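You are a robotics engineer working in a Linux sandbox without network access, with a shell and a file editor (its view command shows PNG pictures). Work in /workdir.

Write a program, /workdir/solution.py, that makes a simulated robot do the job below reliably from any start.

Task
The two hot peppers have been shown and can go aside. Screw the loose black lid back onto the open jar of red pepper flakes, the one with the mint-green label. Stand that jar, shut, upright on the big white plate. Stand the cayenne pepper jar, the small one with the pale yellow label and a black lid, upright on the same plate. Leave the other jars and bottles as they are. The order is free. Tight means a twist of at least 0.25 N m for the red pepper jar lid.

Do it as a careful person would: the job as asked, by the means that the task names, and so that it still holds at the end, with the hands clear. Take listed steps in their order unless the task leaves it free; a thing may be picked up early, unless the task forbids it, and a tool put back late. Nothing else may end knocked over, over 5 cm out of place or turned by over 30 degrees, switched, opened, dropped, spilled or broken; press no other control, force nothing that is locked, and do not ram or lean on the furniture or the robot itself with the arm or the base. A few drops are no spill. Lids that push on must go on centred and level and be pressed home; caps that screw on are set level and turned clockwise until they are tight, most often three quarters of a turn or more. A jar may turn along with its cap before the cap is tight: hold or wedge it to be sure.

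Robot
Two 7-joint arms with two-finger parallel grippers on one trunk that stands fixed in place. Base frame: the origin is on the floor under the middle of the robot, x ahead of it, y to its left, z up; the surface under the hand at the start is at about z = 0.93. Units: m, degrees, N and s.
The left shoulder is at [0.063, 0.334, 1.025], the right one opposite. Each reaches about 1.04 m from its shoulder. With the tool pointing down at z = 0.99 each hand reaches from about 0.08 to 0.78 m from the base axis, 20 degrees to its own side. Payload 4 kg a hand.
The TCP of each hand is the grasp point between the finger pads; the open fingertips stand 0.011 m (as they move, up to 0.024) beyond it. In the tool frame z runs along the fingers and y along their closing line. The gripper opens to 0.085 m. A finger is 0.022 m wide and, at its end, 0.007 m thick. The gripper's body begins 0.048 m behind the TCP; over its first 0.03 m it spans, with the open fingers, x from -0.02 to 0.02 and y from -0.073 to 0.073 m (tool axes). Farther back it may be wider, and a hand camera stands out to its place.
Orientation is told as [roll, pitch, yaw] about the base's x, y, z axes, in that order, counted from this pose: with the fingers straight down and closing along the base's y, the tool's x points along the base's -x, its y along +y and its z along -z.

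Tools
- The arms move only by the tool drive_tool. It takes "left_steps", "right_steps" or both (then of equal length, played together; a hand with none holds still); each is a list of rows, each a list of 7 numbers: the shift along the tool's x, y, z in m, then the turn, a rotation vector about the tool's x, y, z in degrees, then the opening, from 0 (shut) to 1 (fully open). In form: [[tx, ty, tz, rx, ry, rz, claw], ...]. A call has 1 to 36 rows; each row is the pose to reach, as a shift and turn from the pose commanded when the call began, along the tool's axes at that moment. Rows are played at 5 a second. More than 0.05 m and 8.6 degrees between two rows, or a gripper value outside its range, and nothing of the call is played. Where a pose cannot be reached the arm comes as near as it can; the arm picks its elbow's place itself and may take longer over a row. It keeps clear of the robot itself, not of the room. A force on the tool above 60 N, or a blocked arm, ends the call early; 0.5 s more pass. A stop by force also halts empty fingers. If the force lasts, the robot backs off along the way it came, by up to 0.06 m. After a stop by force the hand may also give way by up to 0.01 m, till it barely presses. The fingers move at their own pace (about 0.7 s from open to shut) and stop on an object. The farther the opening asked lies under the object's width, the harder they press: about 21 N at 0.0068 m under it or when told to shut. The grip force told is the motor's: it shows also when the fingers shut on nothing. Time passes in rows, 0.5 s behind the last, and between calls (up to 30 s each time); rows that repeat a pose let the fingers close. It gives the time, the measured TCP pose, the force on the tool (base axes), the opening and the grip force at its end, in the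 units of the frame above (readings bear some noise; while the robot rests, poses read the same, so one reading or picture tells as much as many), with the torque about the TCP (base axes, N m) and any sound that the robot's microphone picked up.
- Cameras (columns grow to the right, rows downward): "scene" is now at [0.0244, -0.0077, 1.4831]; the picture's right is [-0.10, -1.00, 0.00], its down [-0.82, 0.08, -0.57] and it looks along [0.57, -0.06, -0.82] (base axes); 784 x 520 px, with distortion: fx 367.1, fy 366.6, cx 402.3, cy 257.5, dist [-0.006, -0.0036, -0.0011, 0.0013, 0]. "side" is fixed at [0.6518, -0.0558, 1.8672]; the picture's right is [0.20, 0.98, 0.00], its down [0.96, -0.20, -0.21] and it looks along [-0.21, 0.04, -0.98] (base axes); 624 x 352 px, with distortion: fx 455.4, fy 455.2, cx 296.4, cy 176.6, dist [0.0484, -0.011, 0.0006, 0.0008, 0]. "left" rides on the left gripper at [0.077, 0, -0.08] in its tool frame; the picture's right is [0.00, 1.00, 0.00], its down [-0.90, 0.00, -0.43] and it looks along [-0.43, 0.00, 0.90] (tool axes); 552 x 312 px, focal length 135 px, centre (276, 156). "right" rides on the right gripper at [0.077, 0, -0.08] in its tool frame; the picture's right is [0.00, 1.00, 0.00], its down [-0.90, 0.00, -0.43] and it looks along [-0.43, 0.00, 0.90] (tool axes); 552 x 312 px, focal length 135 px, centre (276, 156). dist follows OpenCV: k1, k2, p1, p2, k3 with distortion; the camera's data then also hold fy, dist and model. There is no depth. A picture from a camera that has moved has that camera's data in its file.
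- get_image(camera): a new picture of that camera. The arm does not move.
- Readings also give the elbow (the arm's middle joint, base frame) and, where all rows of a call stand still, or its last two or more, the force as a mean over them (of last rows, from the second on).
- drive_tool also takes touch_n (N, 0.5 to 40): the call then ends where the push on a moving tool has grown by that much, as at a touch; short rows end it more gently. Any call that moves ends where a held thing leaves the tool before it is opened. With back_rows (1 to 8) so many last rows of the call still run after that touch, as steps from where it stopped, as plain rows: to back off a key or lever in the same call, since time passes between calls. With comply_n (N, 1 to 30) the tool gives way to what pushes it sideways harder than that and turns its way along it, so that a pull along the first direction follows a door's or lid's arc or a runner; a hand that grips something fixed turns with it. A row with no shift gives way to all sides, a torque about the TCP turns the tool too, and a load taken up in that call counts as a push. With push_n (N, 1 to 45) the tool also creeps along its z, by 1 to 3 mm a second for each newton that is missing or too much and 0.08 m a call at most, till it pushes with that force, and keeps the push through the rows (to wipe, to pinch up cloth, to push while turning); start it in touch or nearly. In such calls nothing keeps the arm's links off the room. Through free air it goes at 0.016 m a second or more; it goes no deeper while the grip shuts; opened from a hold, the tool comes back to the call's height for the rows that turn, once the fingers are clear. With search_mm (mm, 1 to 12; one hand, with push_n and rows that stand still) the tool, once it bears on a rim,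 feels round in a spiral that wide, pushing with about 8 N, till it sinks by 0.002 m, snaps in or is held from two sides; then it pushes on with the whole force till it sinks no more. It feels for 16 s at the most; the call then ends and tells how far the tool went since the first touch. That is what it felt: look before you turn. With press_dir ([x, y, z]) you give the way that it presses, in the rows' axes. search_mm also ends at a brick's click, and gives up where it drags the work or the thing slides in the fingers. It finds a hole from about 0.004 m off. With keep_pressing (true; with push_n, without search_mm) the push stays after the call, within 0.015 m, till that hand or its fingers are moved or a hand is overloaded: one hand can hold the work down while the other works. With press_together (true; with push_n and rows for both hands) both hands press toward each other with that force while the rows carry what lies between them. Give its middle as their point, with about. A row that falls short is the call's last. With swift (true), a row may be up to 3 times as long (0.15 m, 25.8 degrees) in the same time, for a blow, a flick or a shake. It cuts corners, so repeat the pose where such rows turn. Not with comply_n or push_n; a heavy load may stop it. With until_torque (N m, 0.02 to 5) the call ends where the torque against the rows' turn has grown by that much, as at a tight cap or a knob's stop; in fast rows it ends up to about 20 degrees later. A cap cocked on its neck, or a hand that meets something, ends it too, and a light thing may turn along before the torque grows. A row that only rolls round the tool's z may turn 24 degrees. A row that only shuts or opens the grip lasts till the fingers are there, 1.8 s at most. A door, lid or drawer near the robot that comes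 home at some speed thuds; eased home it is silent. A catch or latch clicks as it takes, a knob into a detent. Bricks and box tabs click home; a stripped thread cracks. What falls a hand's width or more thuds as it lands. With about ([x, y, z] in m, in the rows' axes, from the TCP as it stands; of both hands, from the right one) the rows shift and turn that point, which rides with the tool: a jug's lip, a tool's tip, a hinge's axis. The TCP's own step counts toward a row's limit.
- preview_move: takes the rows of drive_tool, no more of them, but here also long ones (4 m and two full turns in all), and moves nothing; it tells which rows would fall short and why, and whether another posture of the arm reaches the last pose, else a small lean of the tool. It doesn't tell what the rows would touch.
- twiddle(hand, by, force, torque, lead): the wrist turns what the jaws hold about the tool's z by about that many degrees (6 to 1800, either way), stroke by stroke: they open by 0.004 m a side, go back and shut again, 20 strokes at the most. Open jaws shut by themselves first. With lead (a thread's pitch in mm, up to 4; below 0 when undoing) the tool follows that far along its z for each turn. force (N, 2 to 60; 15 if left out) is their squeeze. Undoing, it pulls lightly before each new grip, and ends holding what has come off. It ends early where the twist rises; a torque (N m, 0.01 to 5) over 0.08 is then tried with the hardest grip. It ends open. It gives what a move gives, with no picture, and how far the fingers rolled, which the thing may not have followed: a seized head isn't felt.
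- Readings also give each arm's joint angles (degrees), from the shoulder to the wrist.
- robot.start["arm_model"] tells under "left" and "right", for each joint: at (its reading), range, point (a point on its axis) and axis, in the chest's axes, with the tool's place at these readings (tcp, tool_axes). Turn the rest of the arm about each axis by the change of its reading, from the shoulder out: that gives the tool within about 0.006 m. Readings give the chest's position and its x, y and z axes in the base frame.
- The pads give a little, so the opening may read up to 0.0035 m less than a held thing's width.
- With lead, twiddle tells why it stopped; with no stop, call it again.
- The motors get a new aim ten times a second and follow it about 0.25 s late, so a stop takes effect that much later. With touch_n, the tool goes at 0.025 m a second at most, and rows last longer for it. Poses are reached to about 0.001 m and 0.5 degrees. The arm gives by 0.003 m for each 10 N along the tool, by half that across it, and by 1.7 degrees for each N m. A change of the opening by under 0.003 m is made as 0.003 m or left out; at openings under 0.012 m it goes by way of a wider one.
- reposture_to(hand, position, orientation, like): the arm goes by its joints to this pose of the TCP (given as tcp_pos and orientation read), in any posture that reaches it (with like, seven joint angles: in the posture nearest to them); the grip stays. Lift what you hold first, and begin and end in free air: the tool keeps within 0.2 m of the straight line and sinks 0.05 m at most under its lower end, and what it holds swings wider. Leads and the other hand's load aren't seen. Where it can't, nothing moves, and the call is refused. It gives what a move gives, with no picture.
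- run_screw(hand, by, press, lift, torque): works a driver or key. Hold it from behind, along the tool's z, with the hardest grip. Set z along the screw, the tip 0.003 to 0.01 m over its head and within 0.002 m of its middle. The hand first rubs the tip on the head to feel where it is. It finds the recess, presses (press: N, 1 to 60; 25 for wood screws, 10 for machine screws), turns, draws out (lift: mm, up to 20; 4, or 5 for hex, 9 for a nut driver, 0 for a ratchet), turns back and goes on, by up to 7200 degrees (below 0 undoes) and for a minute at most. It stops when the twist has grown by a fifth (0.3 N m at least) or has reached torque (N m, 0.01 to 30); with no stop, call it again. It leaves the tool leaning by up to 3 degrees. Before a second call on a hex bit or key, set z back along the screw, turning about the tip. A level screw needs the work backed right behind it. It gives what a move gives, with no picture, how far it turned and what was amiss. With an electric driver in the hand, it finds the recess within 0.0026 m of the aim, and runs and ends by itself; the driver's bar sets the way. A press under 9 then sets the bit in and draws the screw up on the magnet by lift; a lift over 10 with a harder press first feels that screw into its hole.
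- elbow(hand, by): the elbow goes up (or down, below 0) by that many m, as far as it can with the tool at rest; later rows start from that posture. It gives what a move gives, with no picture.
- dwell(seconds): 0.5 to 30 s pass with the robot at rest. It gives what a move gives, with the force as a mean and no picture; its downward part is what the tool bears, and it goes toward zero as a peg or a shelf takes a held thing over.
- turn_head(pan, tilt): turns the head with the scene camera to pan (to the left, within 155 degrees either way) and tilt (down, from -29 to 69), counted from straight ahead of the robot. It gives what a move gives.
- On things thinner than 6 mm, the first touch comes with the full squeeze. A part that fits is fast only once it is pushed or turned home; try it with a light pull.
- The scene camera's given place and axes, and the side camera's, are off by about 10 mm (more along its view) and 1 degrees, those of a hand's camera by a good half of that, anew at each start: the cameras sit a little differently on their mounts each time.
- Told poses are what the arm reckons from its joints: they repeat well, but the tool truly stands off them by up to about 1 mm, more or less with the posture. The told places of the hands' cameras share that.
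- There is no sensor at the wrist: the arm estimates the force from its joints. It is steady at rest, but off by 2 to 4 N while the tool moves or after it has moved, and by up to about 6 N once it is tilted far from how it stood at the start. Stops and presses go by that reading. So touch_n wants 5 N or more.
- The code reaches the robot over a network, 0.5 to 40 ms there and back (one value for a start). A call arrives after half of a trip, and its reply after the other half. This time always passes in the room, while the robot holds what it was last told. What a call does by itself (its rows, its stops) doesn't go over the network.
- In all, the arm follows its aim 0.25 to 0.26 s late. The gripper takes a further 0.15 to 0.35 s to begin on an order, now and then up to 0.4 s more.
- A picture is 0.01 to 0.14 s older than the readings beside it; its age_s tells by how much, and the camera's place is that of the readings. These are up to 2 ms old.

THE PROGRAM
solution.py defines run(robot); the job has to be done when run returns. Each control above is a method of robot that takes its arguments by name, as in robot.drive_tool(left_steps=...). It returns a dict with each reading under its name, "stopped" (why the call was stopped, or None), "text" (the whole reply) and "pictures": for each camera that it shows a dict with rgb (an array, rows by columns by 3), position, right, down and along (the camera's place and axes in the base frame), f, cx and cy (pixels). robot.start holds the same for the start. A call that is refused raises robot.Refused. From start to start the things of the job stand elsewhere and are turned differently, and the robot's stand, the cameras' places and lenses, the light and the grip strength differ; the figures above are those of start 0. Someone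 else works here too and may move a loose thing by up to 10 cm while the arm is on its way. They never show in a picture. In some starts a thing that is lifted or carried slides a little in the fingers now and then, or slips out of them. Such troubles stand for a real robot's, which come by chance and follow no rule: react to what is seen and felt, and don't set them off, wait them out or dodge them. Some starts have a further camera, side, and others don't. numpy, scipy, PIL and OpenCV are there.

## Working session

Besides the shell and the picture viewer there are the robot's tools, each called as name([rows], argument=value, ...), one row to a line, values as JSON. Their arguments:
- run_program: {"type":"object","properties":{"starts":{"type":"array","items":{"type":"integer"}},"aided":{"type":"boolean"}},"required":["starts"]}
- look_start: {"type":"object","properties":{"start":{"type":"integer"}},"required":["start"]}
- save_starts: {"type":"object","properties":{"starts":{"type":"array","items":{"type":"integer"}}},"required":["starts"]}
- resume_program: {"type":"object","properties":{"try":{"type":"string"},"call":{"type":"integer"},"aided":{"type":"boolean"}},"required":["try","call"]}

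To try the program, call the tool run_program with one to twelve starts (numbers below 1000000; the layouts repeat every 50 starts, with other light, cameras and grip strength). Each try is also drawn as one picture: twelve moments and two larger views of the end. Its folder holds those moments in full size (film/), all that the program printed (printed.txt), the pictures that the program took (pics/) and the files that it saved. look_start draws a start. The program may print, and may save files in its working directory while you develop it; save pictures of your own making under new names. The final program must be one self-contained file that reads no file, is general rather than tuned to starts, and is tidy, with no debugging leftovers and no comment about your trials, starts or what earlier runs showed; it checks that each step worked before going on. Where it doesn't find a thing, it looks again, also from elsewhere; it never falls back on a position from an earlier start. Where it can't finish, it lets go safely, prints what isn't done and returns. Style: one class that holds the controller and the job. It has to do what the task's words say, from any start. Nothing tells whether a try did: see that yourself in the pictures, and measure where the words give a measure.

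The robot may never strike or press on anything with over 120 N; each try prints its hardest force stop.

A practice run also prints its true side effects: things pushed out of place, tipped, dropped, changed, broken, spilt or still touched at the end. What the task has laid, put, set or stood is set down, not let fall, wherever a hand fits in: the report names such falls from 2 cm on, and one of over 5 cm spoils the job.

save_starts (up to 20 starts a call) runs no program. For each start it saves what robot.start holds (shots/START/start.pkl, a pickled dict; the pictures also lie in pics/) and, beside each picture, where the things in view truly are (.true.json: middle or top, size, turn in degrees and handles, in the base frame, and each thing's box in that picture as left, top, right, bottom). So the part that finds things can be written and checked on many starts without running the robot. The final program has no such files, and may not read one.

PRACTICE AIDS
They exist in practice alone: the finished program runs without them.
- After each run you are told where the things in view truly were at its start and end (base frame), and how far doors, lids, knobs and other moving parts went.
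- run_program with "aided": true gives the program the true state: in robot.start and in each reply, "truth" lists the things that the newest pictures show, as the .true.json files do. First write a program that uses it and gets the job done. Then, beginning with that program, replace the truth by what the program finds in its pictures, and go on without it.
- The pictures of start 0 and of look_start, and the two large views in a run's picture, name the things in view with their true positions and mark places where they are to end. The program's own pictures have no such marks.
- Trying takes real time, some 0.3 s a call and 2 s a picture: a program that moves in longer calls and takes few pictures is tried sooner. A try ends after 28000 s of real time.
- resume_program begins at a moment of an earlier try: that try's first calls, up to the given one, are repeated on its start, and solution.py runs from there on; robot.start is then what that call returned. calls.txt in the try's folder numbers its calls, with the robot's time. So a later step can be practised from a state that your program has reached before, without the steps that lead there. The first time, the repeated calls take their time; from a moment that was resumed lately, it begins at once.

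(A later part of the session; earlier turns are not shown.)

```bash
cd /workdir && sed -n 501,999p src/e_job.py
```

```text
        """The cost and pose of the best grip that brings the lid onto the held jar and turns it there."""
        turning = turning_path(self.pepper.foot, heading)
        for cost, grip, joints in self.lid_grips(hand, self.lid.foot, heading)[:4]:
            hold = hold_of(self.lid, grip[:3], tool_axes(grip))
            routes = self.routes(hand, turning[0], self.heights(self.lid, hand), hold, (grip, joints))
            if routes and self.rehearse(hand, self.lid, np.vstack([routes[0][1], turning])):
                return cost, grip
        return np.inf, None

    def best_flip(self, foot):
        """The cost, hand and heading for turning over a lid that lies at `foot`."""
        tilts = np.linspace(*FLIP_TILTS, 5)
        poses = np.array([lid_pose(foot, heading, tilt) for heading in HEADINGS for tilt in tilts])
        costs = np.array([self.weigh(hand, poses, self.heights(self.lid, hand))[0].reshape(-1, len(tilts)).max(1)
                          for hand in HANDS])
        hand, way = np.unravel_index(costs.argmin(), costs.shape)
        return costs.min(), HANDS[hand], HEADINGS[way]

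    def good_spots(self, thing, room, rate, check):
        """A few other spots for a thing, with their costs: `rate` gives a rough cost, and `check` a sure one.
        They are looked for in rounds, further and further off."""
        spots, prices = self.free_spots(thing, room)
        distances = apart(spots, thing.foot)
        reach = np.min([apart(spots, arm.pivots[1]) for arm in self.arms.values()], 0)
        untried = (reach < 0.72) & (distances > 0.03 * upright(thing))
        for _ in range(4):
            likely, good = {}, {}
            for k in np.argsort(prices + 2 * distances):
                if untried[k] and len(likely) < 10 and (apart(spots[list(likely)], spots[k]) > 0.04).all():
                    untried[k], rough = False, prices[k] + 2 * distances[k] + rate(spots[k])
                    if np.isfinite(rough):
                        likely[k] = rough
            for k in sorted(likely, key=likely.get):
                if sum(cost < likely[k] + 0.3 for cost in good.values()) < 3:
                    good[k] = prices[k] + check(spots[k])
            chosen = [k for k in good if np.isfinite(good[k])]
            if chosen:
                break
        return spots[chosen], np.array([good[k] for k in chosen])

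    # ------------------------------------------------------------ handling things

    def playable(self, hand, paths):
        """The first of the paths that is within reach."""
        for path in paths[:12]:
            if self.within_reach(hand, path):
                return path
        raise RuntimeError(f"the {hand} hand finds no way")

    def travel(self, hand, goal):
        """Take the empty hand to a pose, over all that stands between."""
        heights = self.heights(hand=hand)
        routes = self.routes(hand, goal, heights) or self.routes(hand, goal, self.heights())
        self.move(hand, self.playable(hand, [path for _, path in routes])[1:], FAST)

    def close_in(self, hand, goal, thing):
        """Bring the open hand the last way to a thing."""
        path = between(self.pose(hand), goal, 20)
        needed = lowest(path, hand_points(OPENING), widen(self.heights(thing), SNUG))
        path[0, :, 2] = np.maximum(path[0, :, 2], np.maximum.accumulate(needed[0, ::-1])[::-1])
        self.move(hand, np.vstack([path[0], goal]))
        self.settle(hand, goal)

    def approach(self, hand, thing, grip):
        """Go to just before a grip, looking twice on the way; give the grip as corrected by that."""
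        planned, axis = thing.foot, thing.axis
        self.set_opening(hand, OPENING)
        first = self.view_pose(hand, grip)
        if first is None:
            raise RuntimeError(f"the {hand} hand finds no place to see the {thing.name} from")
        self.travel(hand, first)
        views = self.look(hand, "scene")
        self.confirm(thing, views, closely=True)
        if self.anything_moved(views) or apart(thing.foot, planned) > 0.012:
            raise RuntimeError("something has been moved")
        near = shifted(grip, thing.foot - planned - 0.045 * tool_axes(grip)[:, 2])
        near[2] = max(near[2], lowest(near, hand_points(OPENING), widen(self.heights(thing), SNUG)))
        self.close_in(hand, near, thing)
        if not self.confirm(thing, self.look(hand), closely=True):
            raise RuntimeError(f"the {thing.name} is not where it was")
        if apart(thing.foot, planned) > 0.015 or thing.axis @ axis < 0.97:
            raise RuntimeError(f"the {thing.name} has been moved")
        return shifted(grip, thing.foot - planned)

    def gripping(self, hand):
        return self.opening[hand] == 0 and 0.039 < self.width(hand) < 0.054

    def take(self, hand, thing, grip):
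        """Grip a thing where it stands, and note how it sits between the fingers."""
        dbg('take', self.reading['time'], hand, thing.name, grip)  #dbg
        self.last_grip = hand, grip
        self.close_in(hand, self.approach(hand, thing, grip), thing)
        self.set_opening(hand, 0)
        if not self.gripping(hand):
            raise RuntimeError(f"the grip on the {thing.name} missed")
        (tcp, axes), views = self.frame(hand), self.look(hand)
        foot, fit = refine(views, looks_in(views, thing), tcp + axes @ hold_of(thing, tcp, axes).foot, thing.axis, 0.004)
        dbg('  gripped', self.pose(hand), self.width(hand), self.reading[hand + '_grasp_force'], 'seen', thing.foot, 'in hand', foot, round(fit, 2), np.degrees(self.joints(hand)))  #dbg
        if fit > thing.fit:
            thing.foot = (thing.foot + foot) / 2
        hold = hold_of(thing, tcp, axes)
        hold.trail.append(self.pose(hand))
        thing.foot = tcp + axes @ hold.foot
        self.held[hand] = thing, hold
        hold.bias = self.seen_slide(hand, views[0], 0.0015 * np.arange(-3, 4), 0.001 * np.arange(-3, 4))[0]

    def seen_slide(self, hand, view, along, across):
        """Of the held thing's slides along its axis and across it, that which fits a view best,
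        in the tool frame, and how much better it fits than none."""
        (thing, hold), (tcp, axes) = self.held[hand], self.frame(hand)
        amounts = np.r_[np.zeros((1, 2)), combine(along, across)]
        slides = amounts @ np.array([hold.axis, np.cross((0, 1, 0), hold.axis)])
        feet, axis = tcp + (hold.foot + hold.bias + slides) @ axes.T, axes @ hold.axis
        with supposing(thing, foot=feet[0], axis=axis):
            looks = looks_in([view], thing)
        shown = [outline_fit(view, look, feet, np.tile(axis, (len(feet), 1)), 0.002) for look in looks]
        fits = sum(np.maximum(fit, 0) * np.minimum(1, says / 0.3) for fit, says in shown)
        best = (fits - np.abs(amounts) @ (3, 6)).argmax()
        dbg('  hold', self.pose(hand), self.width(hand), round(fits[0], 2), round(fits[best], 2), amounts[best])  #dbg
        return slides[best], fits[best] - fits[0]

    def has_slid(self, hand, view):
        """Tell whether the held thing sits otherwise than it did, and note how it sits now."""
        thing, hold = self.held[hand]
        if not self.gripping(hand):
            raise RuntimeError(f"the {thing.name} slipped out of the fingers")
        slide, gain = self.seen_slide(hand, view, 0.002 * np.arange(-14, 2), 0.002 * np.arange(-8, 9))
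        if gain < (0.36 if thing is self.lid else 0.25) or np.linalg.norm(slide) < 0.005:
            return False
        hold.foot = hold.foot + slide
        dbg('slid', slide, round(gain, 2))  #dbg
        return True

    def carry(self, hand, paths):
        """Carry the held thing to just above a path's end, watching it and the room on the way.
        Give that end, or None if something has changed and the way must be planned anew."""
        thing, hold = self.held[hand]
        path = self.playable(hand, paths)
        dbg('carry', self.reading['time'], path[[0, len(path) // 2, -1]].ravel(), 'rise', round(path[:, 2].max() - path[0, 2], 3))  #dbg
        rows = rows_along(path[:-1], CAREFUL if thing is self.pepper and not self.lid_on else SLOW)
        for part in np.array_split(rows, len(rows) // 9 + 1):
            arrived = self.drive({hand: part})
            hold.trail += list(part[:apart(part, self.pose(hand)).argmin() + 1])
            views = self.look(hand, "scene")
            if self.has_slid(hand, views[0]) | self.anything_moved(views) or not arrived:
                return None
        return path[-1]

    def deliver(self, hand, find_spots):
        """Stand the held thing on one of the spots that `find_spots` gives, and let go of it."""
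        thing, hold = self.held[hand]
        for _ in range(5):
            goal = self.carry(hand, self.best_delivery(hand, hold, *find_spots(), self.heights(thing, hand))[1])
            if goal is not None:
                break
        else:
            raise RuntimeError(f"the {thing.name} does not stay in the fingers")
        self.set_down(hand, goal)

    def set_down(self, hand, goal):
        """Lower the held thing till it stands, and let go of it."""
        thing, hold = self.held[hand]
        touched = self.lower(hand, goal, 0.03)
        dbg('  down', self.reading['time'], touched, self.pose(hand), goal)  #dbg
        if not touched or self.pose(hand)[2] > goal[2] + 0.03:
            raise RuntimeError(f"the {thing.name} did not touch down")
        thing.foot, thing.axis = goal[:3] + tool_axes(goal) @ hold.foot, UP
        self.release(hand)

    def put_back(self, hand):
        """Take the held thing back the way that it came, and set it down where it was."""
        thing, hold = self.held[hand]
        goal = setting_down(hold, [np.r_[thing.foot[:2], self.ground(thing.foot)]], [hold.trail[0][3]])[0]
        if not upright(thing):
            goal = hold.trail[0]
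        back = shifted(np.array(hold.trail[:0:-1] + [goal]), max(LIFT, goal[2] - hold.trail[0][2]) * UP)
        self.move(hand, back, CAREFUL)
        self.lower(hand, goal, 0.015)

    def release(self, hand):
        """Open the fingers, draw them back from the thing between them as far as there is room, and lift them."""
        self.set_opening(hand, OPENING)
        thing, _ = self.held.pop(hand, (None, None))
        body, pose, heights = hand_points(OPENING), self.pose(hand), self.heights(thing, hand)
        backs = between(pose, shifted(pose, -0.045 * tool_axes(pose)[:, 2]), 10)[0]
        rises = np.clip(lowest(backs, body, widen(self.heights(), 0.015)) - backs[:, 2], 0.01, 0.09)
        tops = np.array([shifted(back, rise * UP) for back, rise in zip(backs, rises)])
        paths = np.concatenate([between(pose, backs, 4), between(backs, tops, 4)], 1)
        costs = self.strains(hand, self.joints(hand), paths, heights)[1][:, 1:].max(1) - 0.05 * np.arange(10)
        costs[1:][np.cumsum(lowest(backs, body, widen(heights, 0)) > backs[:, 2])[1:] > 0] = np.inf
        self.slide(hand, paths[costs.argmin()])

    def go_rest(self, hand):
        """Take an open hand to its rest; if it finds no way, it rises and goes there by its joints."""
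        rest = self.rest(hand)
        if apart(self.pose(hand), rest) > 0.01:
            try:
                self.travel(hand, rest)
            except RuntimeError:
                self.slide(hand, np.r_[self.pose(hand)[:2], rest[2] + 0.02, self.pose(hand)[3], 45, 0])
                if self.pose(hand)[2] < rest[2] - 0.02:
                    raise
            self.square_elbow(hand, rest)

    def withdraw(self, hand, thing):
        """Check from above the thing that a hand has let go of, and take the hand to its rest."""
        pose = self.view_pose(hand, np.r_[thing.foot + thing.height / 2 * UP, self.pose(hand)[3:]])
        if pose is not None:
            with contextlib.suppress(RuntimeError):
                self.travel(hand, pose)
        seen = self.confirm(thing, self.look(hand, "scene"))
        self.go_rest(hand)
        if not seen:
            raise RuntimeError(f"the {thing.name} is not where it was put")

    def bring(self, thing, find_spots, limit=np.inf):
        """Move a thing to one of the spots; False if there is no way within the limit of cost."""
        spots, prices = find_spots()
        _, hand, grip = self.best_grip(thing, spots, prices, limit) if len(spots) else (None,) * 3
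        if hand is None:
            return False
        self.take(hand, thing, grip)
        self.deliver(hand, find_spots)
        self.withdraw(hand, thing)
        return True

    def shift(self, thing, room, rate, check=None, limit=np.inf):
        """Move a thing on the counter to where it is found better off."""
        spots = self.good_spots(thing, room, rate, check or rate)
        dbg('shift', self.reading['time'], thing.name, np.c_[spots[0][:, :2], spots[1]].round(2).tolist() if len(spots[0]) else None)  #dbg
        return self.bring(thing, lambda: spots, limit)

    # ------------------------------------------------------------ the lid

    def note_lid(self, on):
        """Note whether the lid is on the jar, which changes the jar's looks."""
        self.lid_on = on
        self.pepper.looks, self.pepper.top = ([MINT_LABEL, LID_ON_JAR], LID_ON_JAR) if on else ([MINT_LABEL], FLAKES)

    def best_probe(self, foot):
        """The cost, pose and hand for reaching from above to a lid that lies at `foot`."""
        choices = [(cost, grip, hand) for hand in HANDS for cost, grip, _ in self.lid_grips(hand, foot, 0)]
        return min(choices, key=lambda choice: choice[0], default=(np.inf, None, None))

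    def feel_lid(self, hand, grip):
        """Find out with the shut fingertips whether the lid lies with its top or its hollow upward."""
        grip = self.approach(hand, self.lid, grip)
        top = np.r_[grip[:2], self.lid.foot[2] + LID_HEIGHT + tip_reach(0), grip[3:]]
        self.move(hand, shifted(top, 0.015 * UP))
        self.set_opening(hand, 0)
        self.lid_up = self.lower(hand, top, 0.008)
        dbg('  felt', self.lid_up, self.pose(hand), top)  #dbg
        self.move(hand, shifted(top, 0.02 * UP))
        self.set_opening(hand, OPENING)
        self.go_rest(hand)

    def flip_lid(self, hand, heading):
        """Turn the lid over in two quarter turns, standing it on its edge between them."""
        def about(middle, height, tilt, grip):
            """The pose at this tilt with the lid's middle at that height, the lid held as by `grip`."""
            pose = np.r_[middle[:2], middle[2] + height, heading, tilt, 0]
            offset = (middle + LID_HEIGHT / 2 * UP - grip[:3]) @ tool_axes(grip)
            return shifted(pose, -tool_axes(pose) @ offset)

        self.take(hand, self.lid, lid_pose(self.lid.foot, heading, FLIP_TILTS[0]))
        self.lid_up = None
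        foot, tilts = self.lid.foot, np.linspace(*FLIP_TILTS, 10)
        first, second = (lid_pose(foot, heading, tilt) for tilt in FLIP_TILTS)
        for grip, height in ((first, LID_RADIUS), (second, LID_HEIGHT / 2)):
            if grip is second:
                self.move(hand, [about(foot, LID_RADIUS, tilt, grip) for tilt in tilts[::-1]])
                self.set_opening(hand, 0)
            self.move(hand, [about(foot, LID_RADIUS + LIFT, tilt, grip) for tilt in tilts])
            if not self.gripping(hand):
                raise RuntimeError("the lid slipped while it was turned over")
            self.lower(hand, about(foot, height, tilts[-1], grip), 0.004)
            self.set_opening(hand, 2 * LID_RADIUS + 0.007)
        self.release(hand)
        self.withdraw(hand, self.lid)

    def right_lid(self):
        """Do the next thing toward a lid that is known to lie top up; False if there is no way."""
        if self.lid_up is None:
            cost, grip, hand = self.best_probe(self.lid.foot)
            if not np.isfinite(cost):
                return self.shift(self.lid, 0.06, lambda spot: self.best_probe(spot)[0])
            self.feel_lid(hand, grip)
        else:
            cost, hand, heading = self.best_flip(self.lid.foot)
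            if not np.isfinite(cost):
                return self.shift(self.lid, 0.07, lambda spot: self.best_flip(spot)[0])
            self.flip_lid(hand, heading)
        return True

    def seat_lid(self, hand):
        """Lower the held lid onto the jar's neck, feeling for it if it meets the rim."""
        hold = self.held[hand][1]
        seat = setting_down(hold, [self.pepper.foot + LID_SEATED * UP], [self.pose(hand)[3]])[0]
        for _ in range(3):
            self.move(hand, shifted(seat, HOVER * UP))
            self.settle(hand, shifted(seat, HOVER * UP))
            dbg('  hover', self.pose(hand), 'jar', self.pepper.foot, hold.foot); self.look(hand, OTHER[hand])  #dbg
            if not self.lower(hand, shifted(seat, 0.008 * UP), 0.016) or not self.gripping(hand):
                break
            dbg('  touch', self.pose(hand), self.reading[hand + '_contact_force'])  #dbg
            if self.pose(hand)[2] > seat[2] + 0.003:
                self.drive({hand: np.array([self.pose(hand)] * 2)}, push_n=8, search_mm=6)
                dbg('  search', self.pose(hand))  #dbg
            if self.pose(hand)[2] < seat[2] + 0.003 and self.gripping(hand):
                return
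            self.move(hand, np.r_[self.pose(hand)[:2], seat[2] + HOVER, seat[3:]])
        raise RuntimeError("the lid did not go onto the neck")

    def stroke(self, hand, end, snug):
        """Turn the gripped lid clockwise as far as a heading, by small steps once it is snug.
        Tell whether it came to bear the full twist before that."""
        idle = self.twist(hand)
        for _ in range(60):
            pose, twist = self.pose(hand), self.twist(hand) - idle
            dbg('   creep', pose, round(twist, 2), self.reading[hand + '_wrist_torque'][2], self.reading[hand + '_contact_force'][2])  #dbg
            if pose[3] < end + 1 or twist > TWIST_ASKED:
                break
            if snug or twist > TWIST_FELT:
                self.move(hand, pose - (0, 0, 0, 1.5 if twist > TWIST_ENOUGH else 2.5, 0, 0))
            else:
                self.slide(hand, np.r_[pose[:3], max(end, pose[3] - 10), 0, 0], push_n=5)
        return twist > TWIST_ASKED

    def screw(self, hand, heading):
        """Turn the seated lid, stroke by stroke, till it is tight. What the twist drops by as the fingers open
        tells how much of it the lid has truly borne."""
        tcp, axes = self.frame(hand)
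        middle = tcp + axes @ self.held[hand][1].foot
        borne = 0
        for count in range(1, 11):
            full = self.stroke(hand, heading - STROKE, borne > TWIST_FELT)
            if full and not self.lid_on:
                self.move(hand, np.r_[self.pose(hand)[:3], heading + 10, 0, 0])
                raise RuntimeError("the lid sits askew on the neck")
            self.note_lid(True)
            loaded = self.twist(hand)
            self.set_opening(hand, OPENING)
            borne = loaded - self.twist(hand)
            dbg('  stroke', self.reading['time'], self.pose(hand), round(borne, 2))  #dbg
            if full and borne > TWIST_ENOUGH:
                return
            height = self.pepper.foot[2] + LID_SEATED + LID_GRIP - 0.001 * min(3, count)
            again = np.r_[middle[:2], height, heading + STROKE, 0, 0]
            self.move(hand, again, FAST)
            self.settle(hand, again)
            self.set_opening(hand, 0)
            if not self.gripping(hand):
                break
        self.note_lid(False)
        raise RuntimeError("the lid does not get tight")

    def cap(self, holder, grip):
        """Hold the jar with one hand while the other fetches the lid and screws it on."""
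        hand, heading = OTHER[holder], grip[3]
        self.take(holder, self.pepper, grip)
        hover, over = turning_path(self.pepper.foot, heading)[:2]
        if self.lid_on:
            self.set_opening(hand, OPENING)
            self.travel(hand, shifted(hover, 0.02 * UP))
            self.move(hand, over)
            self.set_opening(hand, 0)
            self.lid.foot = self.pepper.foot + LID_SEATED * UP
            self.held[hand] = self.lid, hold_of(self.lid, *self.frame(hand))
        else:
            grip = self.best_fetch(hand, heading)[1]
            if grip is None:
                raise RuntimeError(f"the {hand} hand finds no way to the lid")
            self.take(hand, self.lid, grip)
            routes = self.routes(hand, hover, self.heights(self.lid, hand), self.held[hand][1])
            if self.carry(hand, [path for _, path in routes]) is None:
                raise RuntimeError("the lid has shifted in the fingers")
            self.seat_lid(hand)
        self.screw(hand, heading)
        self.tight = True
        self.release(hand)
        self.go_rest(hand)
        self.release(holder)
        self.withdraw(holder, self.pepper)
        return True

    def shut_jar(self, limit):
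        """Do the next thing toward shutting the jar; False if there is no way within the limit of cost."""
        def rate_jar(spot):
            return min((cost for cost, _, _ in self.holding_grips(spot)), default=np.inf)

        def rate_lid(spot):
            with supposing(self, reading=plan.reading):
                grips = self.lid_grips(OTHER[plan.holder], spot, plan.grip[3])
            return grips[0][0] + apart(spot, self.pepper.foot) if grips else np.inf

        def check_lid(spot):
            with supposing(self, reading=plan.reading), supposing(self.lid, foot=spot):
                return self.best_fetch(OTHER[plan.holder], plan.grip[3])[0]

        if self.pepper.foot is None or self.lid.foot is None and not self.lid_on:
            return False
        if not self.lid_on and not self.lid_up:
            return self.right_lid()
        standing = upright(self.pepper) and self.pepper.foot[2] < COUNTER + PLATE_FLOOR + 0.002
        plan = self.best_capping(self.pepper.foot) if standing else SimpleNamespace(cost=np.inf)
        dbg('capping', self.reading['time'], round(plan.cost, 2), vars(plan).get('holder'), vars(plan).get('grip'))  #dbg
        if plan.cost > 0.9 and self.shift(self.pepper, 0.05, rate_jar, lambda spot: self.best_capping(spot).cost,
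                                          min(limit, plan.cost - 0.1)):
            return True
        if plan.cost == np.inf:
            return False
        return self.cap(plan.holder, plan.grip) if plan.lid_ready else self.shift(self.lid, 0.05, rate_lid, check_lid)

    # ------------------------------------------------------------ the job

    def left_to_do(self):
        return ([] if self.tight else ["screwing the lid onto the red pepper jar"]) + [
            f"standing the {jar.name} on the plate" for jar in (self.pepper, self.cayenne) if not self.served(jar)]

    def serve(self, jar):
        """Stand a jar on the plate, or else where it can be gripped better for that.
        False if it is there already, or if there is no way."""
        def check(spot):
            with supposing(jar, foot=spot, axis=UP):
                return self.best_grip(jar, *self.plate_spots(jar), np.inf)[0]

        if jar.foot is None or self.plate.foot is None or self.served(jar):
            return False
        dbg('serve', self.reading['time'], jar.name)  #dbg
        return self.bring(jar, lambda: self.plate_spots(jar)) or self.shift(jar, 0.05, lambda spot: 1, check)

    def advance(self):
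        """Do the next step; False if none can be done. The cayenne jar goes early if it may be in the way."""
        if self.tight:
            return self.serve(self.pepper) or self.serve(self.cayenne)
        return self.shut_jar(2.0) or self.serve(self.cayenne) or self.shut_jar(np.inf)

    def let_go(self):
        """Set down what the hands still bear, open them and take them to their rests."""
        for hand in sorted(HANDS, key=lambda hand: self.pose(hand)[4]):
            if hand in self.held:
                thing, hold = self.held[hand]
                if not self.gripping(hand):
                    thing.foot = self.frame(hand)[0] * (1, 1, 0)
                    thing.foot[2] = self.ground(thing.foot)
                    self.lid_up = None if thing is self.lid else self.lid_up
                elif len(hold.trail) > 1 and not (thing is self.lid and self.lid_on):
                    self.put_back(hand)
            if apart(self.pose(hand), self.rest(hand)) > 0.01:
                self.release(hand)
                self.go_rest(hand)

    def take_stock(self, thoroughly):
        """Make sure where the things are, by a new survey if a look from the rests does not tell."""
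        if self.clutter is not None and not thoroughly:
            views = self.look("scene", *HANDS)
            if all([thing.foot is not None and self.confirm(thing, views) for thing in self.loose_things()]):
                return
        self.survey(self.sweep({hand: self.pose(hand) for hand in HANDS}))

    def begin(self):
        views = [self.view(hand, self.robot.start["pictures"][hand]) for hand in HANDS]
        self.reading = self.robot.turn_head(pan=0, tilt=44)
        self.survey(views + self.sweep({hand: self.unfold(hand) for hand in HANDS}))

    def attempt(self, step, *arguments):
        """Give what a step gives, or None if it fails."""
        try:
            return step(*arguments) is not False
        except (RuntimeError, self.robot.Refused) as trouble:
            dbg('TROUBLE', self.reading['time'], trouble)  #dbg
            print("Trouble:", trouble)
            self.mishaps += [self.last_grip] if self.last_grip else []
            self.last_grip = None
            return None

    def run(self):
        outcome, stuck = self.attempt(self.begin), 0
        for _ in range(30):
            if outcome is None and not self.attempt(self.let_go):
                continue
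            if not outcome or not self.left_to_do():
                if not self.attempt(self.take_stock, outcome is False):
                    outcome = None
                    continue
                if not self.left_to_do():
                    break
            outcome = self.attempt(self.advance)
            stuck = stuck + 1 if outcome is False else 0
            if stuck > 2:
                break
        if outcome is None:
            self.attempt(self.let_go)
        for task in self.left_to_do():
            print("Not done:", task)


def run(robot):
    PepperJob(robot).run()
```

run_program(starts=[359,394,316,319,324,325,326,328,329,330], aided=true)

```text
start 359: the program ran to its end; ended at 593 s after 394 calls; force stops 0; side effects: none; picture: runs/022_start359/film.png
truly, at the start (base frame, m): red pepper jar middle [0.322, 0.037, 0.982], turned 110.0 degrees; dinner plate middle [0.862, 0.11, 0.942], turned -7.0 degrees; cayenne pepper jar middle [0.538, 0.076, 0.982], turned 148.0 degrees; avocado oil bottle cap middle [0.372, -0.144, 1.196], turned 87.0 degrees; white wine vinegar bottle cap middle [0.459, -0.009, 1.188], turned 95.0 degrees; pepper grinder cap middle [0.392, 0.216, 1.037], turned 90.0 degrees; oregano jar lid middle [0.428, 0.167, 1.027], turned 104.0 degrees; grinder head middle [0.392, 0.216, 1.022], turned to -0.0 degrees (shut 0.0, open 360.0); tallow jar lid middle [0.453, -0.086, 1.045], turned 103.0 degrees; dijon mustard bottle cap middle [0.522, 0.215, 1.045], turned 91.0 degrees; garlic powder jar lid middle [0.337, 0.26, 1.032], turned 86.0 degrees; stone ground mustard bottle cap middle [0.523, 0.29, 1.086], turned 88.0 degrees; sea salt canister lid middle [0.312, -0.041, 1.136],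 turned 93.0 degrees; balsamic vinegar bottle cap middle [0.464, 0.054, 1.187], turned 87.0 degrees; avocado oil bottle middle [0.372, -0.144, 1.067], turned 87.0 degrees; turmeric jar lid middle [0.412, 0.321, 1.042], turned 58.0 degrees
truly, at the end (base frame, m): red pepper jar middle [0.843, 0.078, 0.988], turned 110.0 degrees; dinner plate middle [0.862, 0.11, 0.942], turned -7.0 degrees; cayenne pepper jar middle [0.895, 0.131, 0.988], turned 171.0 degrees; curry powder jar lid middle [0.515, 0.354, 1.036], turned 88.0 degrees; turmeric jar lid middle [0.412, 0.321, 1.042], turned 58.0 degrees; stone ground mustard bottle cap middle [0.523, 0.29, 1.086], turned 88.0 degrees; curry powder jar middle [0.515, 0.354, 0.985], turned 88.0 degrees; olive oil bottle cap middle [0.322, -0.211, 1.189], turned 92.0 degrees; turmeric jar middle [0.412, 0.321, 0.988], turned 58.0 degrees; garlic powder jar lid middle [0.337, 0.26, 1.032], turned 86.0 degrees; stone ground mustard bottle middle [0.523, 0.29, 1.011], turned 88.0 degrees
truly, parts that move: grinder head turns from 0 (shut) to 360 (open) degrees: -0 at the start, -0 to -0 on the way, -0 at the end; spice drawer slides from 0 (shut) to 380 (open) mm: 0 at the start, 0 to 0 on the way, 0 at the end

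start 394: the program ran to its end; ended at 495 s after 350 calls; force stops 0; side effects: none; picture: runs/022_start394/film.png
truly, at the start (base frame, m): red pepper jar middle [0.294, 0.038, 0.982], turned -13.0 degrees; dinner plate middle [0.787, 0.114, 0.942], turned -176.0 degrees; cayenne pepper jar middle [0.603, -0.182, 0.982], turned -17.0 degrees; avocado oil bottle cap middle [0.369, -0.146, 1.196], turned 85.0 degrees; olive oil bottle cap middle [0.322, -0.211, 1.189], turned 92.0 degrees; sea salt canister lid middle [0.312, -0.041, 1.136], turned 93.0 degrees; balsamic vinegar bottle cap middle [0.464, 0.054, 1.187], turned 87.0 degrees; oregano jar lid middle [0.428, 0.167, 1.027], turned 104.0 degrees; pepper grinder cap middle [0.392, 0.216, 1.037], turned 90.0 degrees; balsamic vinegar bottle middle [0.464, 0.054, 1.062], turned 87.0 degrees; white wine vinegar bottle cap middle [0.459, -0.009, 1.188], turned 95.0 degrees; avocado oil bottle middle [0.37, -0.144, 1.067], turned 85.0 degrees; grinder head middle [0.392, 0.216, 1.022], turned to -0.0 degrees (shut 0.0, open 360.0); olive oil bottle middle [0.322, -0.211, 1.063], turned 92.0 degrees; tallow jar lid middle [0.453, -0.086, 1.045], turned 103.0 degrees; garlic powder jar lid middle [0.337, 0.26, 1.032], turned 86.0 degrees
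truly, at the end (base frame, m): red pepper jar middle [0.753, 0.094, 0.988], turned -87.0 degrees; dinner plate middle [0.787, 0.114, 0.942], turned -176.0 degrees; cayenne pepper jar middle [0.82, 0.134, 0.988], turned -17.0 degrees; curry powder jar lid middle [0.515, 0.354, 1.036], turned 88.0 degrees; turmeric jar lid middle [0.412, 0.321, 1.042], turned 58.0 degrees; stone ground mustard bottle cap middle [0.523, 0.29, 1.086], turned 88.0 degrees; curry powder jar middle [0.515, 0.354, 0.985], turned 88.0 degrees; olive oil bottle cap middle [0.322, -0.211, 1.189], turned 92.0 degrees; turmeric jar middle [0.412, 0.321, 0.988], turned 58.0 degrees; garlic powder jar lid middle [0.337, 0.26, 1.032], turned 86.0 degrees; stone ground mustard bottle middle [0.523, 0.29, 1.011], turned 88.0 degrees
truly, parts that move: grinder head turns from 0 (shut) to 360 (open) degrees: -0 at the start, -0 to -0 on the way, -0 at the end; spice drawer slides from 0 (shut) to 380 (open) mm: 0 at the start, 0 to 0 on the way, 0 at the end
Trouble: the left hand finds no way
Trouble: the left hand finds no way
Trouble: the left hand finds no way
Trouble: the left hand finds no way
Trouble: the left hand finds no way
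Trouble: the left hand finds no way
Trouble: the left hand finds no way
Trouble: the left hand finds no way
Trouble: the left hand finds no way

start 316: the program ran to its end; ended at 363 s after 326 calls; force stops 0; side effects: none; picture: runs/022_start316/film.png
truly, at the start (base frame, m): red pepper jar middle [0.643, -0.047, 0.982], turned -165.0 degrees; dinner plate middle [0.399, -0.212, 0.942], turned -177.0 degrees; cayenne pepper jar middle [0.604, 0.165, 0.982], turned 137.0 degrees; seasoned salt jar cap middle [0.657, -0.215, 0.998], turned -88.0 degrees; cayenne pepper jar lid middle [0.604, 0.165, 1.029], turned 137.0 degrees; seasoned salt jar middle [0.657, -0.215, 0.965], turned -88.0 degrees; stone ground mustard bottle cap middle [0.727, -0.29, 1.086], turned -92.0 degrees; dijon mustard bottle cap middle [0.728, -0.215, 1.045], turned -89.0 degrees; red pepper jar lid middle [0.55, 0.08, 0.938], turned -90.0 degrees; cajun seasoning jar lid middle [0.728, -0.15, 1.027], turned -90.0 degrees; stone ground mustard bottle middle [0.727, -0.29, 1.011], turned -92.0 degrees; dijon mustard bottle middle [0.728, -0.215, 0.991], turned -89.0 degrees; curry powder jar lid middle [0.735, -0.354, 1.036], turned -92.0 degrees; cajun seasoning jar middle [0.728, -0.15, 0.98], turned -90.0 degrees; curry powder jar middle [0.735, -0.354, 0.985], turned -92.0 degrees; balsamic vinegar bottle cap middle [0.786, -0.054, 1.187], turned -93.0 degrees
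truly, at the end (base frame, m): red pepper jar middle [0.379, -0.246, 0.988], turned -154.0 degrees; dinner plate middle [0.399, -0.212, 0.942], turned -177.0 degrees; cayenne pepper jar middle [0.397, -0.173, 0.988], turned 111.0 degrees; red pepper jar lid middle [0.379, -0.246, 1.035], turned -25.0 degrees
truly, parts that move: grinder head turns from 0 (shut) to 360 (open) degrees: -0 at the start, -0 to -0 on the way, -0 at the end

start 319: the program ran to its end; ended at 382 s after 331 calls; force stops 0; side effects: none; picture: runs/022_start319/film.png
truly, at the start (base frame, m): red pepper jar middle [0.698, 0.121, 0.982], turned 119.0 degrees; dinner plate middle [0.436, -0.338, 0.942], turned 69.0 degrees; cayenne pepper jar middle [0.795, 0.315, 0.982], turned -56.0 degrees; red pepper jar lid middle [0.55, 0.13, 0.938], turned -90.0 degrees; seasoned salt jar cap middle [0.657, -0.165, 0.998], turned -88.0 degrees; butter block middle [0.751, 0.209, 0.986], turned -91.0 degrees; seasoned salt jar middle [0.657, -0.165, 0.965], turned -88.0 degrees; butter block middle [0.749, 0.208, 0.949], turned -89.0 degrees; dijon mustard bottle cap middle [0.728, -0.166, 1.045], turned -89.0 degrees; tallow jar lid middle [0.797, 0.136, 1.045], turned -77.0 degrees; cajun seasoning jar lid middle [0.728, -0.101, 1.027], turned -90.0 degrees; stone ground mustard bottle cap middle [0.726, -0.24, 1.086], turned -92.0 degrees; white wine vinegar bottle cap middle [0.791, 0.059, 1.188], turned -85.0 degrees; cayenne pepper jar lid middle [0.795, 0.315, 1.029], turned -56.0 degrees; white wine vinegar bottle middle [0.791, 0.059, 1.062], turned -85.0 degrees; tallow jar middle [0.797, 0.136, 0.989], turned -77.0 degrees
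truly, at the end (base frame, m): red pepper jar middle [0.415, -0.37, 0.988], turned 108.0 degrees; dinner plate middle [0.436, -0.338, 0.942], turned 69.0 degrees; cayenne pepper jar middle [0.455, -0.305, 0.988], turned -80.0 degrees; red pepper jar lid middle [0.415, -0.37, 1.035], turned -58.0 degrees; cayenne pepper jar lid middle [0.455, -0.305, 1.035], turned -80.0 degrees
truly, parts that move: grinder head turns from 0 (shut) to 360 (open) degrees: -0 at the start, -0 to -0 on the way, -0 at the end

start 324: the program ran to its end; ended at 378 s after 334 calls; force stops 0; side effects: none; picture: runs/022_start324/film.png
truly, at the start (base frame, m): red pepper jar middle [0.676, 0.041, 0.982], turned 6.0 degrees; dinner plate middle [0.45, -0.272, 0.942], turned -116.0 degrees; cayenne pepper jar middle [0.69, 0.21, 0.982], turned 131.0 degrees; red pepper jar lid middle [0.6, 0.18, 0.938], turned -90.0 degrees; cayenne pepper jar lid middle [0.69, 0.21, 1.029], turned 131.0 degrees; seasoned salt jar cap middle [0.707, -0.115, 0.998], turned -88.0 degrees; seasoned salt jar middle [0.707, -0.115, 0.965], turned -88.0 degrees; stone ground mustard bottle cap middle [0.776, -0.19, 1.086], turned -92.0 degrees
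truly, at the end (base frame, m): red pepper jar middle [0.43, -0.306, 0.988], turned -7.0 degrees; dinner plate middle [0.45, -0.272, 0.942], turned -116.0 degrees; cayenne pepper jar middle [0.47, -0.241, 0.988], turned 24.0 degrees; red pepper jar lid middle [0.43, -0.306, 1.035], turned 13.0 degrees; cayenne pepper jar lid middle [0.47, -0.241, 1.035], turned 24.0 degrees
truly, parts that move: grinder head turns from 0 (shut) to 360 (open) degrees: -0 at the start, -0 to -0 on the way, -0 at the end
Trouble: the lid is not where it was

start 325: the program ran to its end; ended at 352 s after 301 calls; force stops 0; side effects: none; picture: runs/022_start325/film.png
truly, at the start (base frame, m): red pepper jar middle [0.616, 0.167, 0.982], turned -141.0 degrees; dinner plate middle [0.411, -0.309, 0.942], turned 57.0 degrees; cayenne pepper jar middle [0.548, -0.042, 0.982], turned -5.0 degrees; cayenne pepper jar lid middle [0.548, -0.042, 1.029], turned -5.0 degrees; red pepper jar lid middle [0.55, 0.08, 0.938], turned -90.0 degrees; seasoned salt jar cap middle [0.657, -0.215, 0.998], turned -88.0 degrees; seasoned salt jar middle [0.657, -0.215, 0.965], turned -88.0 degrees; cajun seasoning jar lid middle [0.728, -0.151, 1.027], turned -90.0 degrees; dijon mustard bottle cap middle [0.728, -0.216, 1.045], turned -89.0 degrees; cajun seasoning jar middle [0.728, -0.151, 0.98], turned -90.0 degrees; stone ground mustard bottle cap middle [0.726, -0.29, 1.086], turned -92.0 degrees; dijon mustard bottle middle [0.728, -0.216, 0.991], turned -89.0 degrees; stone ground mustard bottle middle [0.726, -0.29, 1.011], turned -92.0 degrees; balsamic vinegar bottle cap middle [0.786, -0.055, 1.187], turned -93.0 degrees; balsamic vinegar bottle middle [0.786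, -0.055, 1.062], turned -93.0 degrees
truly, at the end (base frame, m): red pepper jar middle [0.394, -0.331, 0.988], turned -155.0 degrees; dinner plate middle [0.411, -0.309, 0.942], turned 57.0 degrees; cayenne pepper jar middle [0.429, -0.277, 0.988], turned -28.0 degrees; red pepper jar lid middle [0.394, -0.331, 1.035], turned -41.0 degrees; cayenne pepper jar lid middle [0.429, -0.277, 1.035], turned -28.0 degrees
truly, parts that move: grinder head turns from 0 (shut) to 360 (open) degrees: -0 at the start, -0 to -0 on the way, -0 at the end

start 326: the program ran to its end; ended at 400 s after 325 calls; force stops 0; side effects: none; picture: runs/022_start326/film.png
truly, at the start (base frame, m): red pepper jar middle [0.608, -0.115, 0.982], turned 17.0 degrees; dinner plate middle [0.386, -0.239, 0.942], turned -14.0 degrees; cayenne pepper jar middle [0.537, 0.236, 0.982], turned -69.0 degrees; cayenne pepper jar lid middle [0.537, 0.236, 1.029], turned -69.0 degrees; red pepper jar lid middle [0.55, 0.08, 0.938], turned -90.0 degrees; seasoned salt jar cap middle [0.657, -0.215, 0.998], turned -88.0 degrees; seasoned salt jar middle [0.657, -0.215, 0.965], turned -88.0 degrees; stone ground mustard bottle cap middle [0.726, -0.29, 1.086], turned -92.0 degrees; dijon mustard bottle cap middle [0.728, -0.216, 1.045], turned -89.0 degrees; cajun seasoning jar lid middle [0.728, -0.151, 1.027], turned -90.0 degrees; stone ground mustard bottle middle [0.726, -0.29, 1.011], turned -92.0 degrees; curry powder jar lid middle [0.735, -0.355, 1.036], turned -92.0 degrees; dijon mustard bottle middle [0.728, -0.216, 0.991], turned -89.0 degrees; cajun seasoning jar middle [0.728, -0.151, 0.98], turned -90.0 degrees; curry powder jar middle [0.735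, -0.355, 0.985], turned -92.0 degrees; balsamic vinegar bottle cap middle [0.786, -0.055, 1.187], turned -93.0 degrees
truly, at the end (base frame, m): red pepper jar middle [0.366, -0.274, 0.988], turned 16.0 degrees; dinner plate middle [0.386, -0.239, 0.942], turned -14.0 degrees; cayenne pepper jar middle [0.387, -0.202, 0.988], turned -66.0 degrees; red pepper jar lid middle [0.366, -0.274, 1.035], turned 21.0 degrees
truly, parts that move: grinder head turns from 0 (shut) to 360 (open) degrees: -0 at the start, -0 to -0 on the way, -0 at the end

start 328: the program ran to its end; ended at 410 s after 344 calls; force stops 0; side effects: none; picture: runs/022_start328/film.png
truly, at the start (base frame, m): red pepper jar middle [0.616, -0.009, 0.982], turned 160.0 degrees; dinner plate middle [0.4, -0.356, 0.942], turned 124.0 degrees; cayenne pepper jar middle [0.728, 0.351, 0.982], turned -100.0 degrees; red pepper jar lid middle [0.55, 0.13, 0.938], turned -90.0 degrees; seasoned salt jar cap middle [0.657, -0.165, 0.998], turned -88.0 degrees; seasoned salt jar middle [0.657, -0.165, 0.965], turned -88.0 degrees; stone ground mustard bottle cap middle [0.726, -0.24, 1.086], turned -92.0 degrees; dijon mustard bottle cap middle [0.728, -0.166, 1.045], turned -89.0 degrees; cajun seasoning jar lid middle [0.728, -0.101, 1.027], turned -90.0 degrees; stone ground mustard bottle middle [0.726, -0.24, 1.011], turned -92.0 degrees; dijon mustard bottle middle [0.728, -0.166, 0.991], turned -89.0 degrees; cajun seasoning jar middle [0.728, -0.101, 0.98], turned -90.0 degrees; curry powder jar lid middle [0.735, -0.305, 1.036], turned -92.0 degrees; butter block middle [0.751, 0.209, 0.986], turned -91.0 degrees; cayenne pepper jar lid middle [0.728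, 0.351, 1.029], turned -100.0 degrees; white wine vinegar bottle cap middle [0.791, 0.059, 1.188], turned -85.0 degrees
truly, at the end (base frame, m): red pepper jar middle [0.4, -0.398, 0.988], turned 160.0 degrees; dinner plate middle [0.4, -0.356, 0.942], turned 124.0 degrees; cayenne pepper jar middle [0.419, -0.327, 0.988], turned -101.0 degrees; red pepper jar lid middle [0.4, -0.398, 1.035], turned 0.0 degrees; cayenne pepper jar lid middle [0.419, -0.327, 1.035], turned -101.0 degrees
truly, parts that move: grinder head turns from 0 (shut) to 360 (open) degrees: -0 at the start, -0 to -0 on the way, -0 at the end

start 329: the program ran to its end; ended at 426 s after 362 calls; force stops 0; side effects: none; picture: runs/022_start329/film.png
truly, at the start (base frame, m): red pepper jar middle [0.616, 0.168, 0.982], turned -138.0 degrees; dinner plate middle [0.472, -0.288, 0.942], turned 91.0 degrees; cayenne pepper jar middle [0.643, -0.032, 0.982], turned 78.0 degrees; cayenne pepper jar lid middle [0.643, -0.032, 1.029], turned 78.0 degrees; seasoned salt jar cap middle [0.657, -0.215, 0.998], turned -88.0 degrees; red pepper jar lid middle [0.55, 0.08, 0.938], turned -90.0 degrees; seasoned salt jar middle [0.657, -0.215, 0.965], turned -88.0 degrees; cajun seasoning jar lid middle [0.728, -0.151, 1.027], turned -90.0 degrees; dijon mustard bottle cap middle [0.728, -0.216, 1.045], turned -89.0 degrees; stone ground mustard bottle cap middle [0.726, -0.29, 1.086], turned -92.0 degrees; balsamic vinegar bottle cap middle [0.786, -0.055, 1.187], turned -93.0 degrees; cajun seasoning jar middle [0.728, -0.151, 0.98], turned -90.0 degrees; dijon mustard bottle middle [0.728, -0.216, 0.991], turned -89.0 degrees
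truly, at the end (base frame, m): red pepper jar middle [0.453, -0.32, 0.988], turned -153.0 degrees; dinner plate middle [0.472, -0.288, 0.942], turned 91.0 degrees; cayenne pepper jar middle [0.474, -0.247, 0.988], turned 51.0 degrees; red pepper jar lid middle [0.453, -0.32, 1.035], turned -18.0 degrees; cayenne pepper jar lid middle [0.474, -0.247, 1.035], turned 51.0 degrees
truly, parts that move: grinder head turns from 0 (shut) to 360 (open) degrees: -0 at the start, -0 to -0 on the way, -0 at the end
Trouble: the lid did not go onto the neck

start 330: the program ran to its end; ended at 336 s after 280 calls; force stops 0; side effects: none; picture: runs/022_start330/film.png
truly, at the start (base frame, m): red pepper jar middle [0.703, 0.131, 0.982], turned 3.0 degrees; dinner plate middle [0.478, -0.149, 0.942], turned 166.0 degrees; cayenne pepper jar middle [0.684, 0.277, 0.982], turned -137.0 degrees; cayenne pepper jar lid middle [0.684, 0.277, 1.029], turned -137.0 degrees; red pepper jar lid middle [0.6, 0.08, 0.938], turned -90.0 degrees; seasoned salt jar cap middle [0.707, -0.215, 0.998], turned -88.0 degrees; seasoned salt jar middle [0.707, -0.215, 0.965], turned -88.0 degrees; cajun seasoning jar lid middle [0.778, -0.151, 1.027], turned -90.0 degrees; dijon mustard bottle cap middle [0.778, -0.216, 1.045], turned -89.0 degrees; cajun seasoning jar middle [0.778, -0.151, 0.98], turned -90.0 degrees
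truly, at the end (base frame, m): red pepper jar middle [0.457, -0.186, 0.988], turned -19.0 degrees; dinner plate middle [0.478, -0.149, 0.942], turned 166.0 degrees; cayenne pepper jar middle [0.497, -0.118, 0.988], turned -137.0 degrees
truly, parts that move: grinder head turns from 0 (shut) to 360 (open) degrees: -0 at the start, -0 to -0 on the way, -0 at the end
```

```bash
cd /workdir && python3 dev/sm.py 022 | cut -c1-330
```

```text
022_start316 survey L:red slid R:red L:lid s0.04 s0.06 s0.07 s0.55 L:red L:cay cpu100 | turn 271 dz=0.047
022_start319 survey L:red slid R:red L:lid search s0.05 s0.03 s0.11 s0.34 s0.72 L:red L:cay slid cpu76 | turn 273 dz=0.047 slip@87 red 9mm tilt0 slip@298 cay 7mm tilt0
022_start324 survey L:red slid R:red L:lid <<140.3 the lid is not where it was>> R:red L:lid search s0.04 s0.04 s0.05 s0.69 L:red L:cay cpu79 | turn 272 dz=0.047 slip@87 red 10mm tilt0 slip@91 red 7mm tilt0
022_start325 survey L:red R:red L:lid search s-0.06 s0.03 s0.04 s0.74 L:red slid L:cay cpu73 | turn 274 dz=0.047 slip@234 red 13mm tilt0
022_start326 survey L:red R:red L:lid search s0.0 s0.05 s0.04 s0.46 L:red L:cay cpu136 | turn 261 dz=0.047
022_start328 survey L:red R:red L:lid search s0.05 s0.04 s0.04 s0.58 L:red L:cay cpu108 | turn 271 dz=0.047
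022_start329 survey R:red L:lid <<115.7 the lid did not go onto the neck>> L:red R:red L:lid search s0.06 s-0.07 s0.05 s0.76 L:red slid L:cay slid cpu77 | turn 271 dz=0.047 slip@95 redL 7mm tilt0 slip@296 red 12mm tilt0 slip@338 cay 10mm tilt0
022_start330 survey L:red R:red L:lid search s0.05 s0.05 s0.03 s0.94 L:red L:cay cpu69 | turn 273 dz=0.047
022_start359 survey L:cay L:cay L:red R:lid L:red R:lid s0.04 s0.01 s0.01 s0.64 R:red cpu270 | turn 272 dz=0.047
022_start394 survey L:cay L:red short short <<227.8 the left hand finds no way>> short short <<231.0 the left hand finds no way>> short short <<233.7 the left hand finds no way>> short short <<236.5 the left hand finds no way>> short <<239.3 the left hand finds no way>> short short <<241.9 the left hand finds no way>> short shor
```

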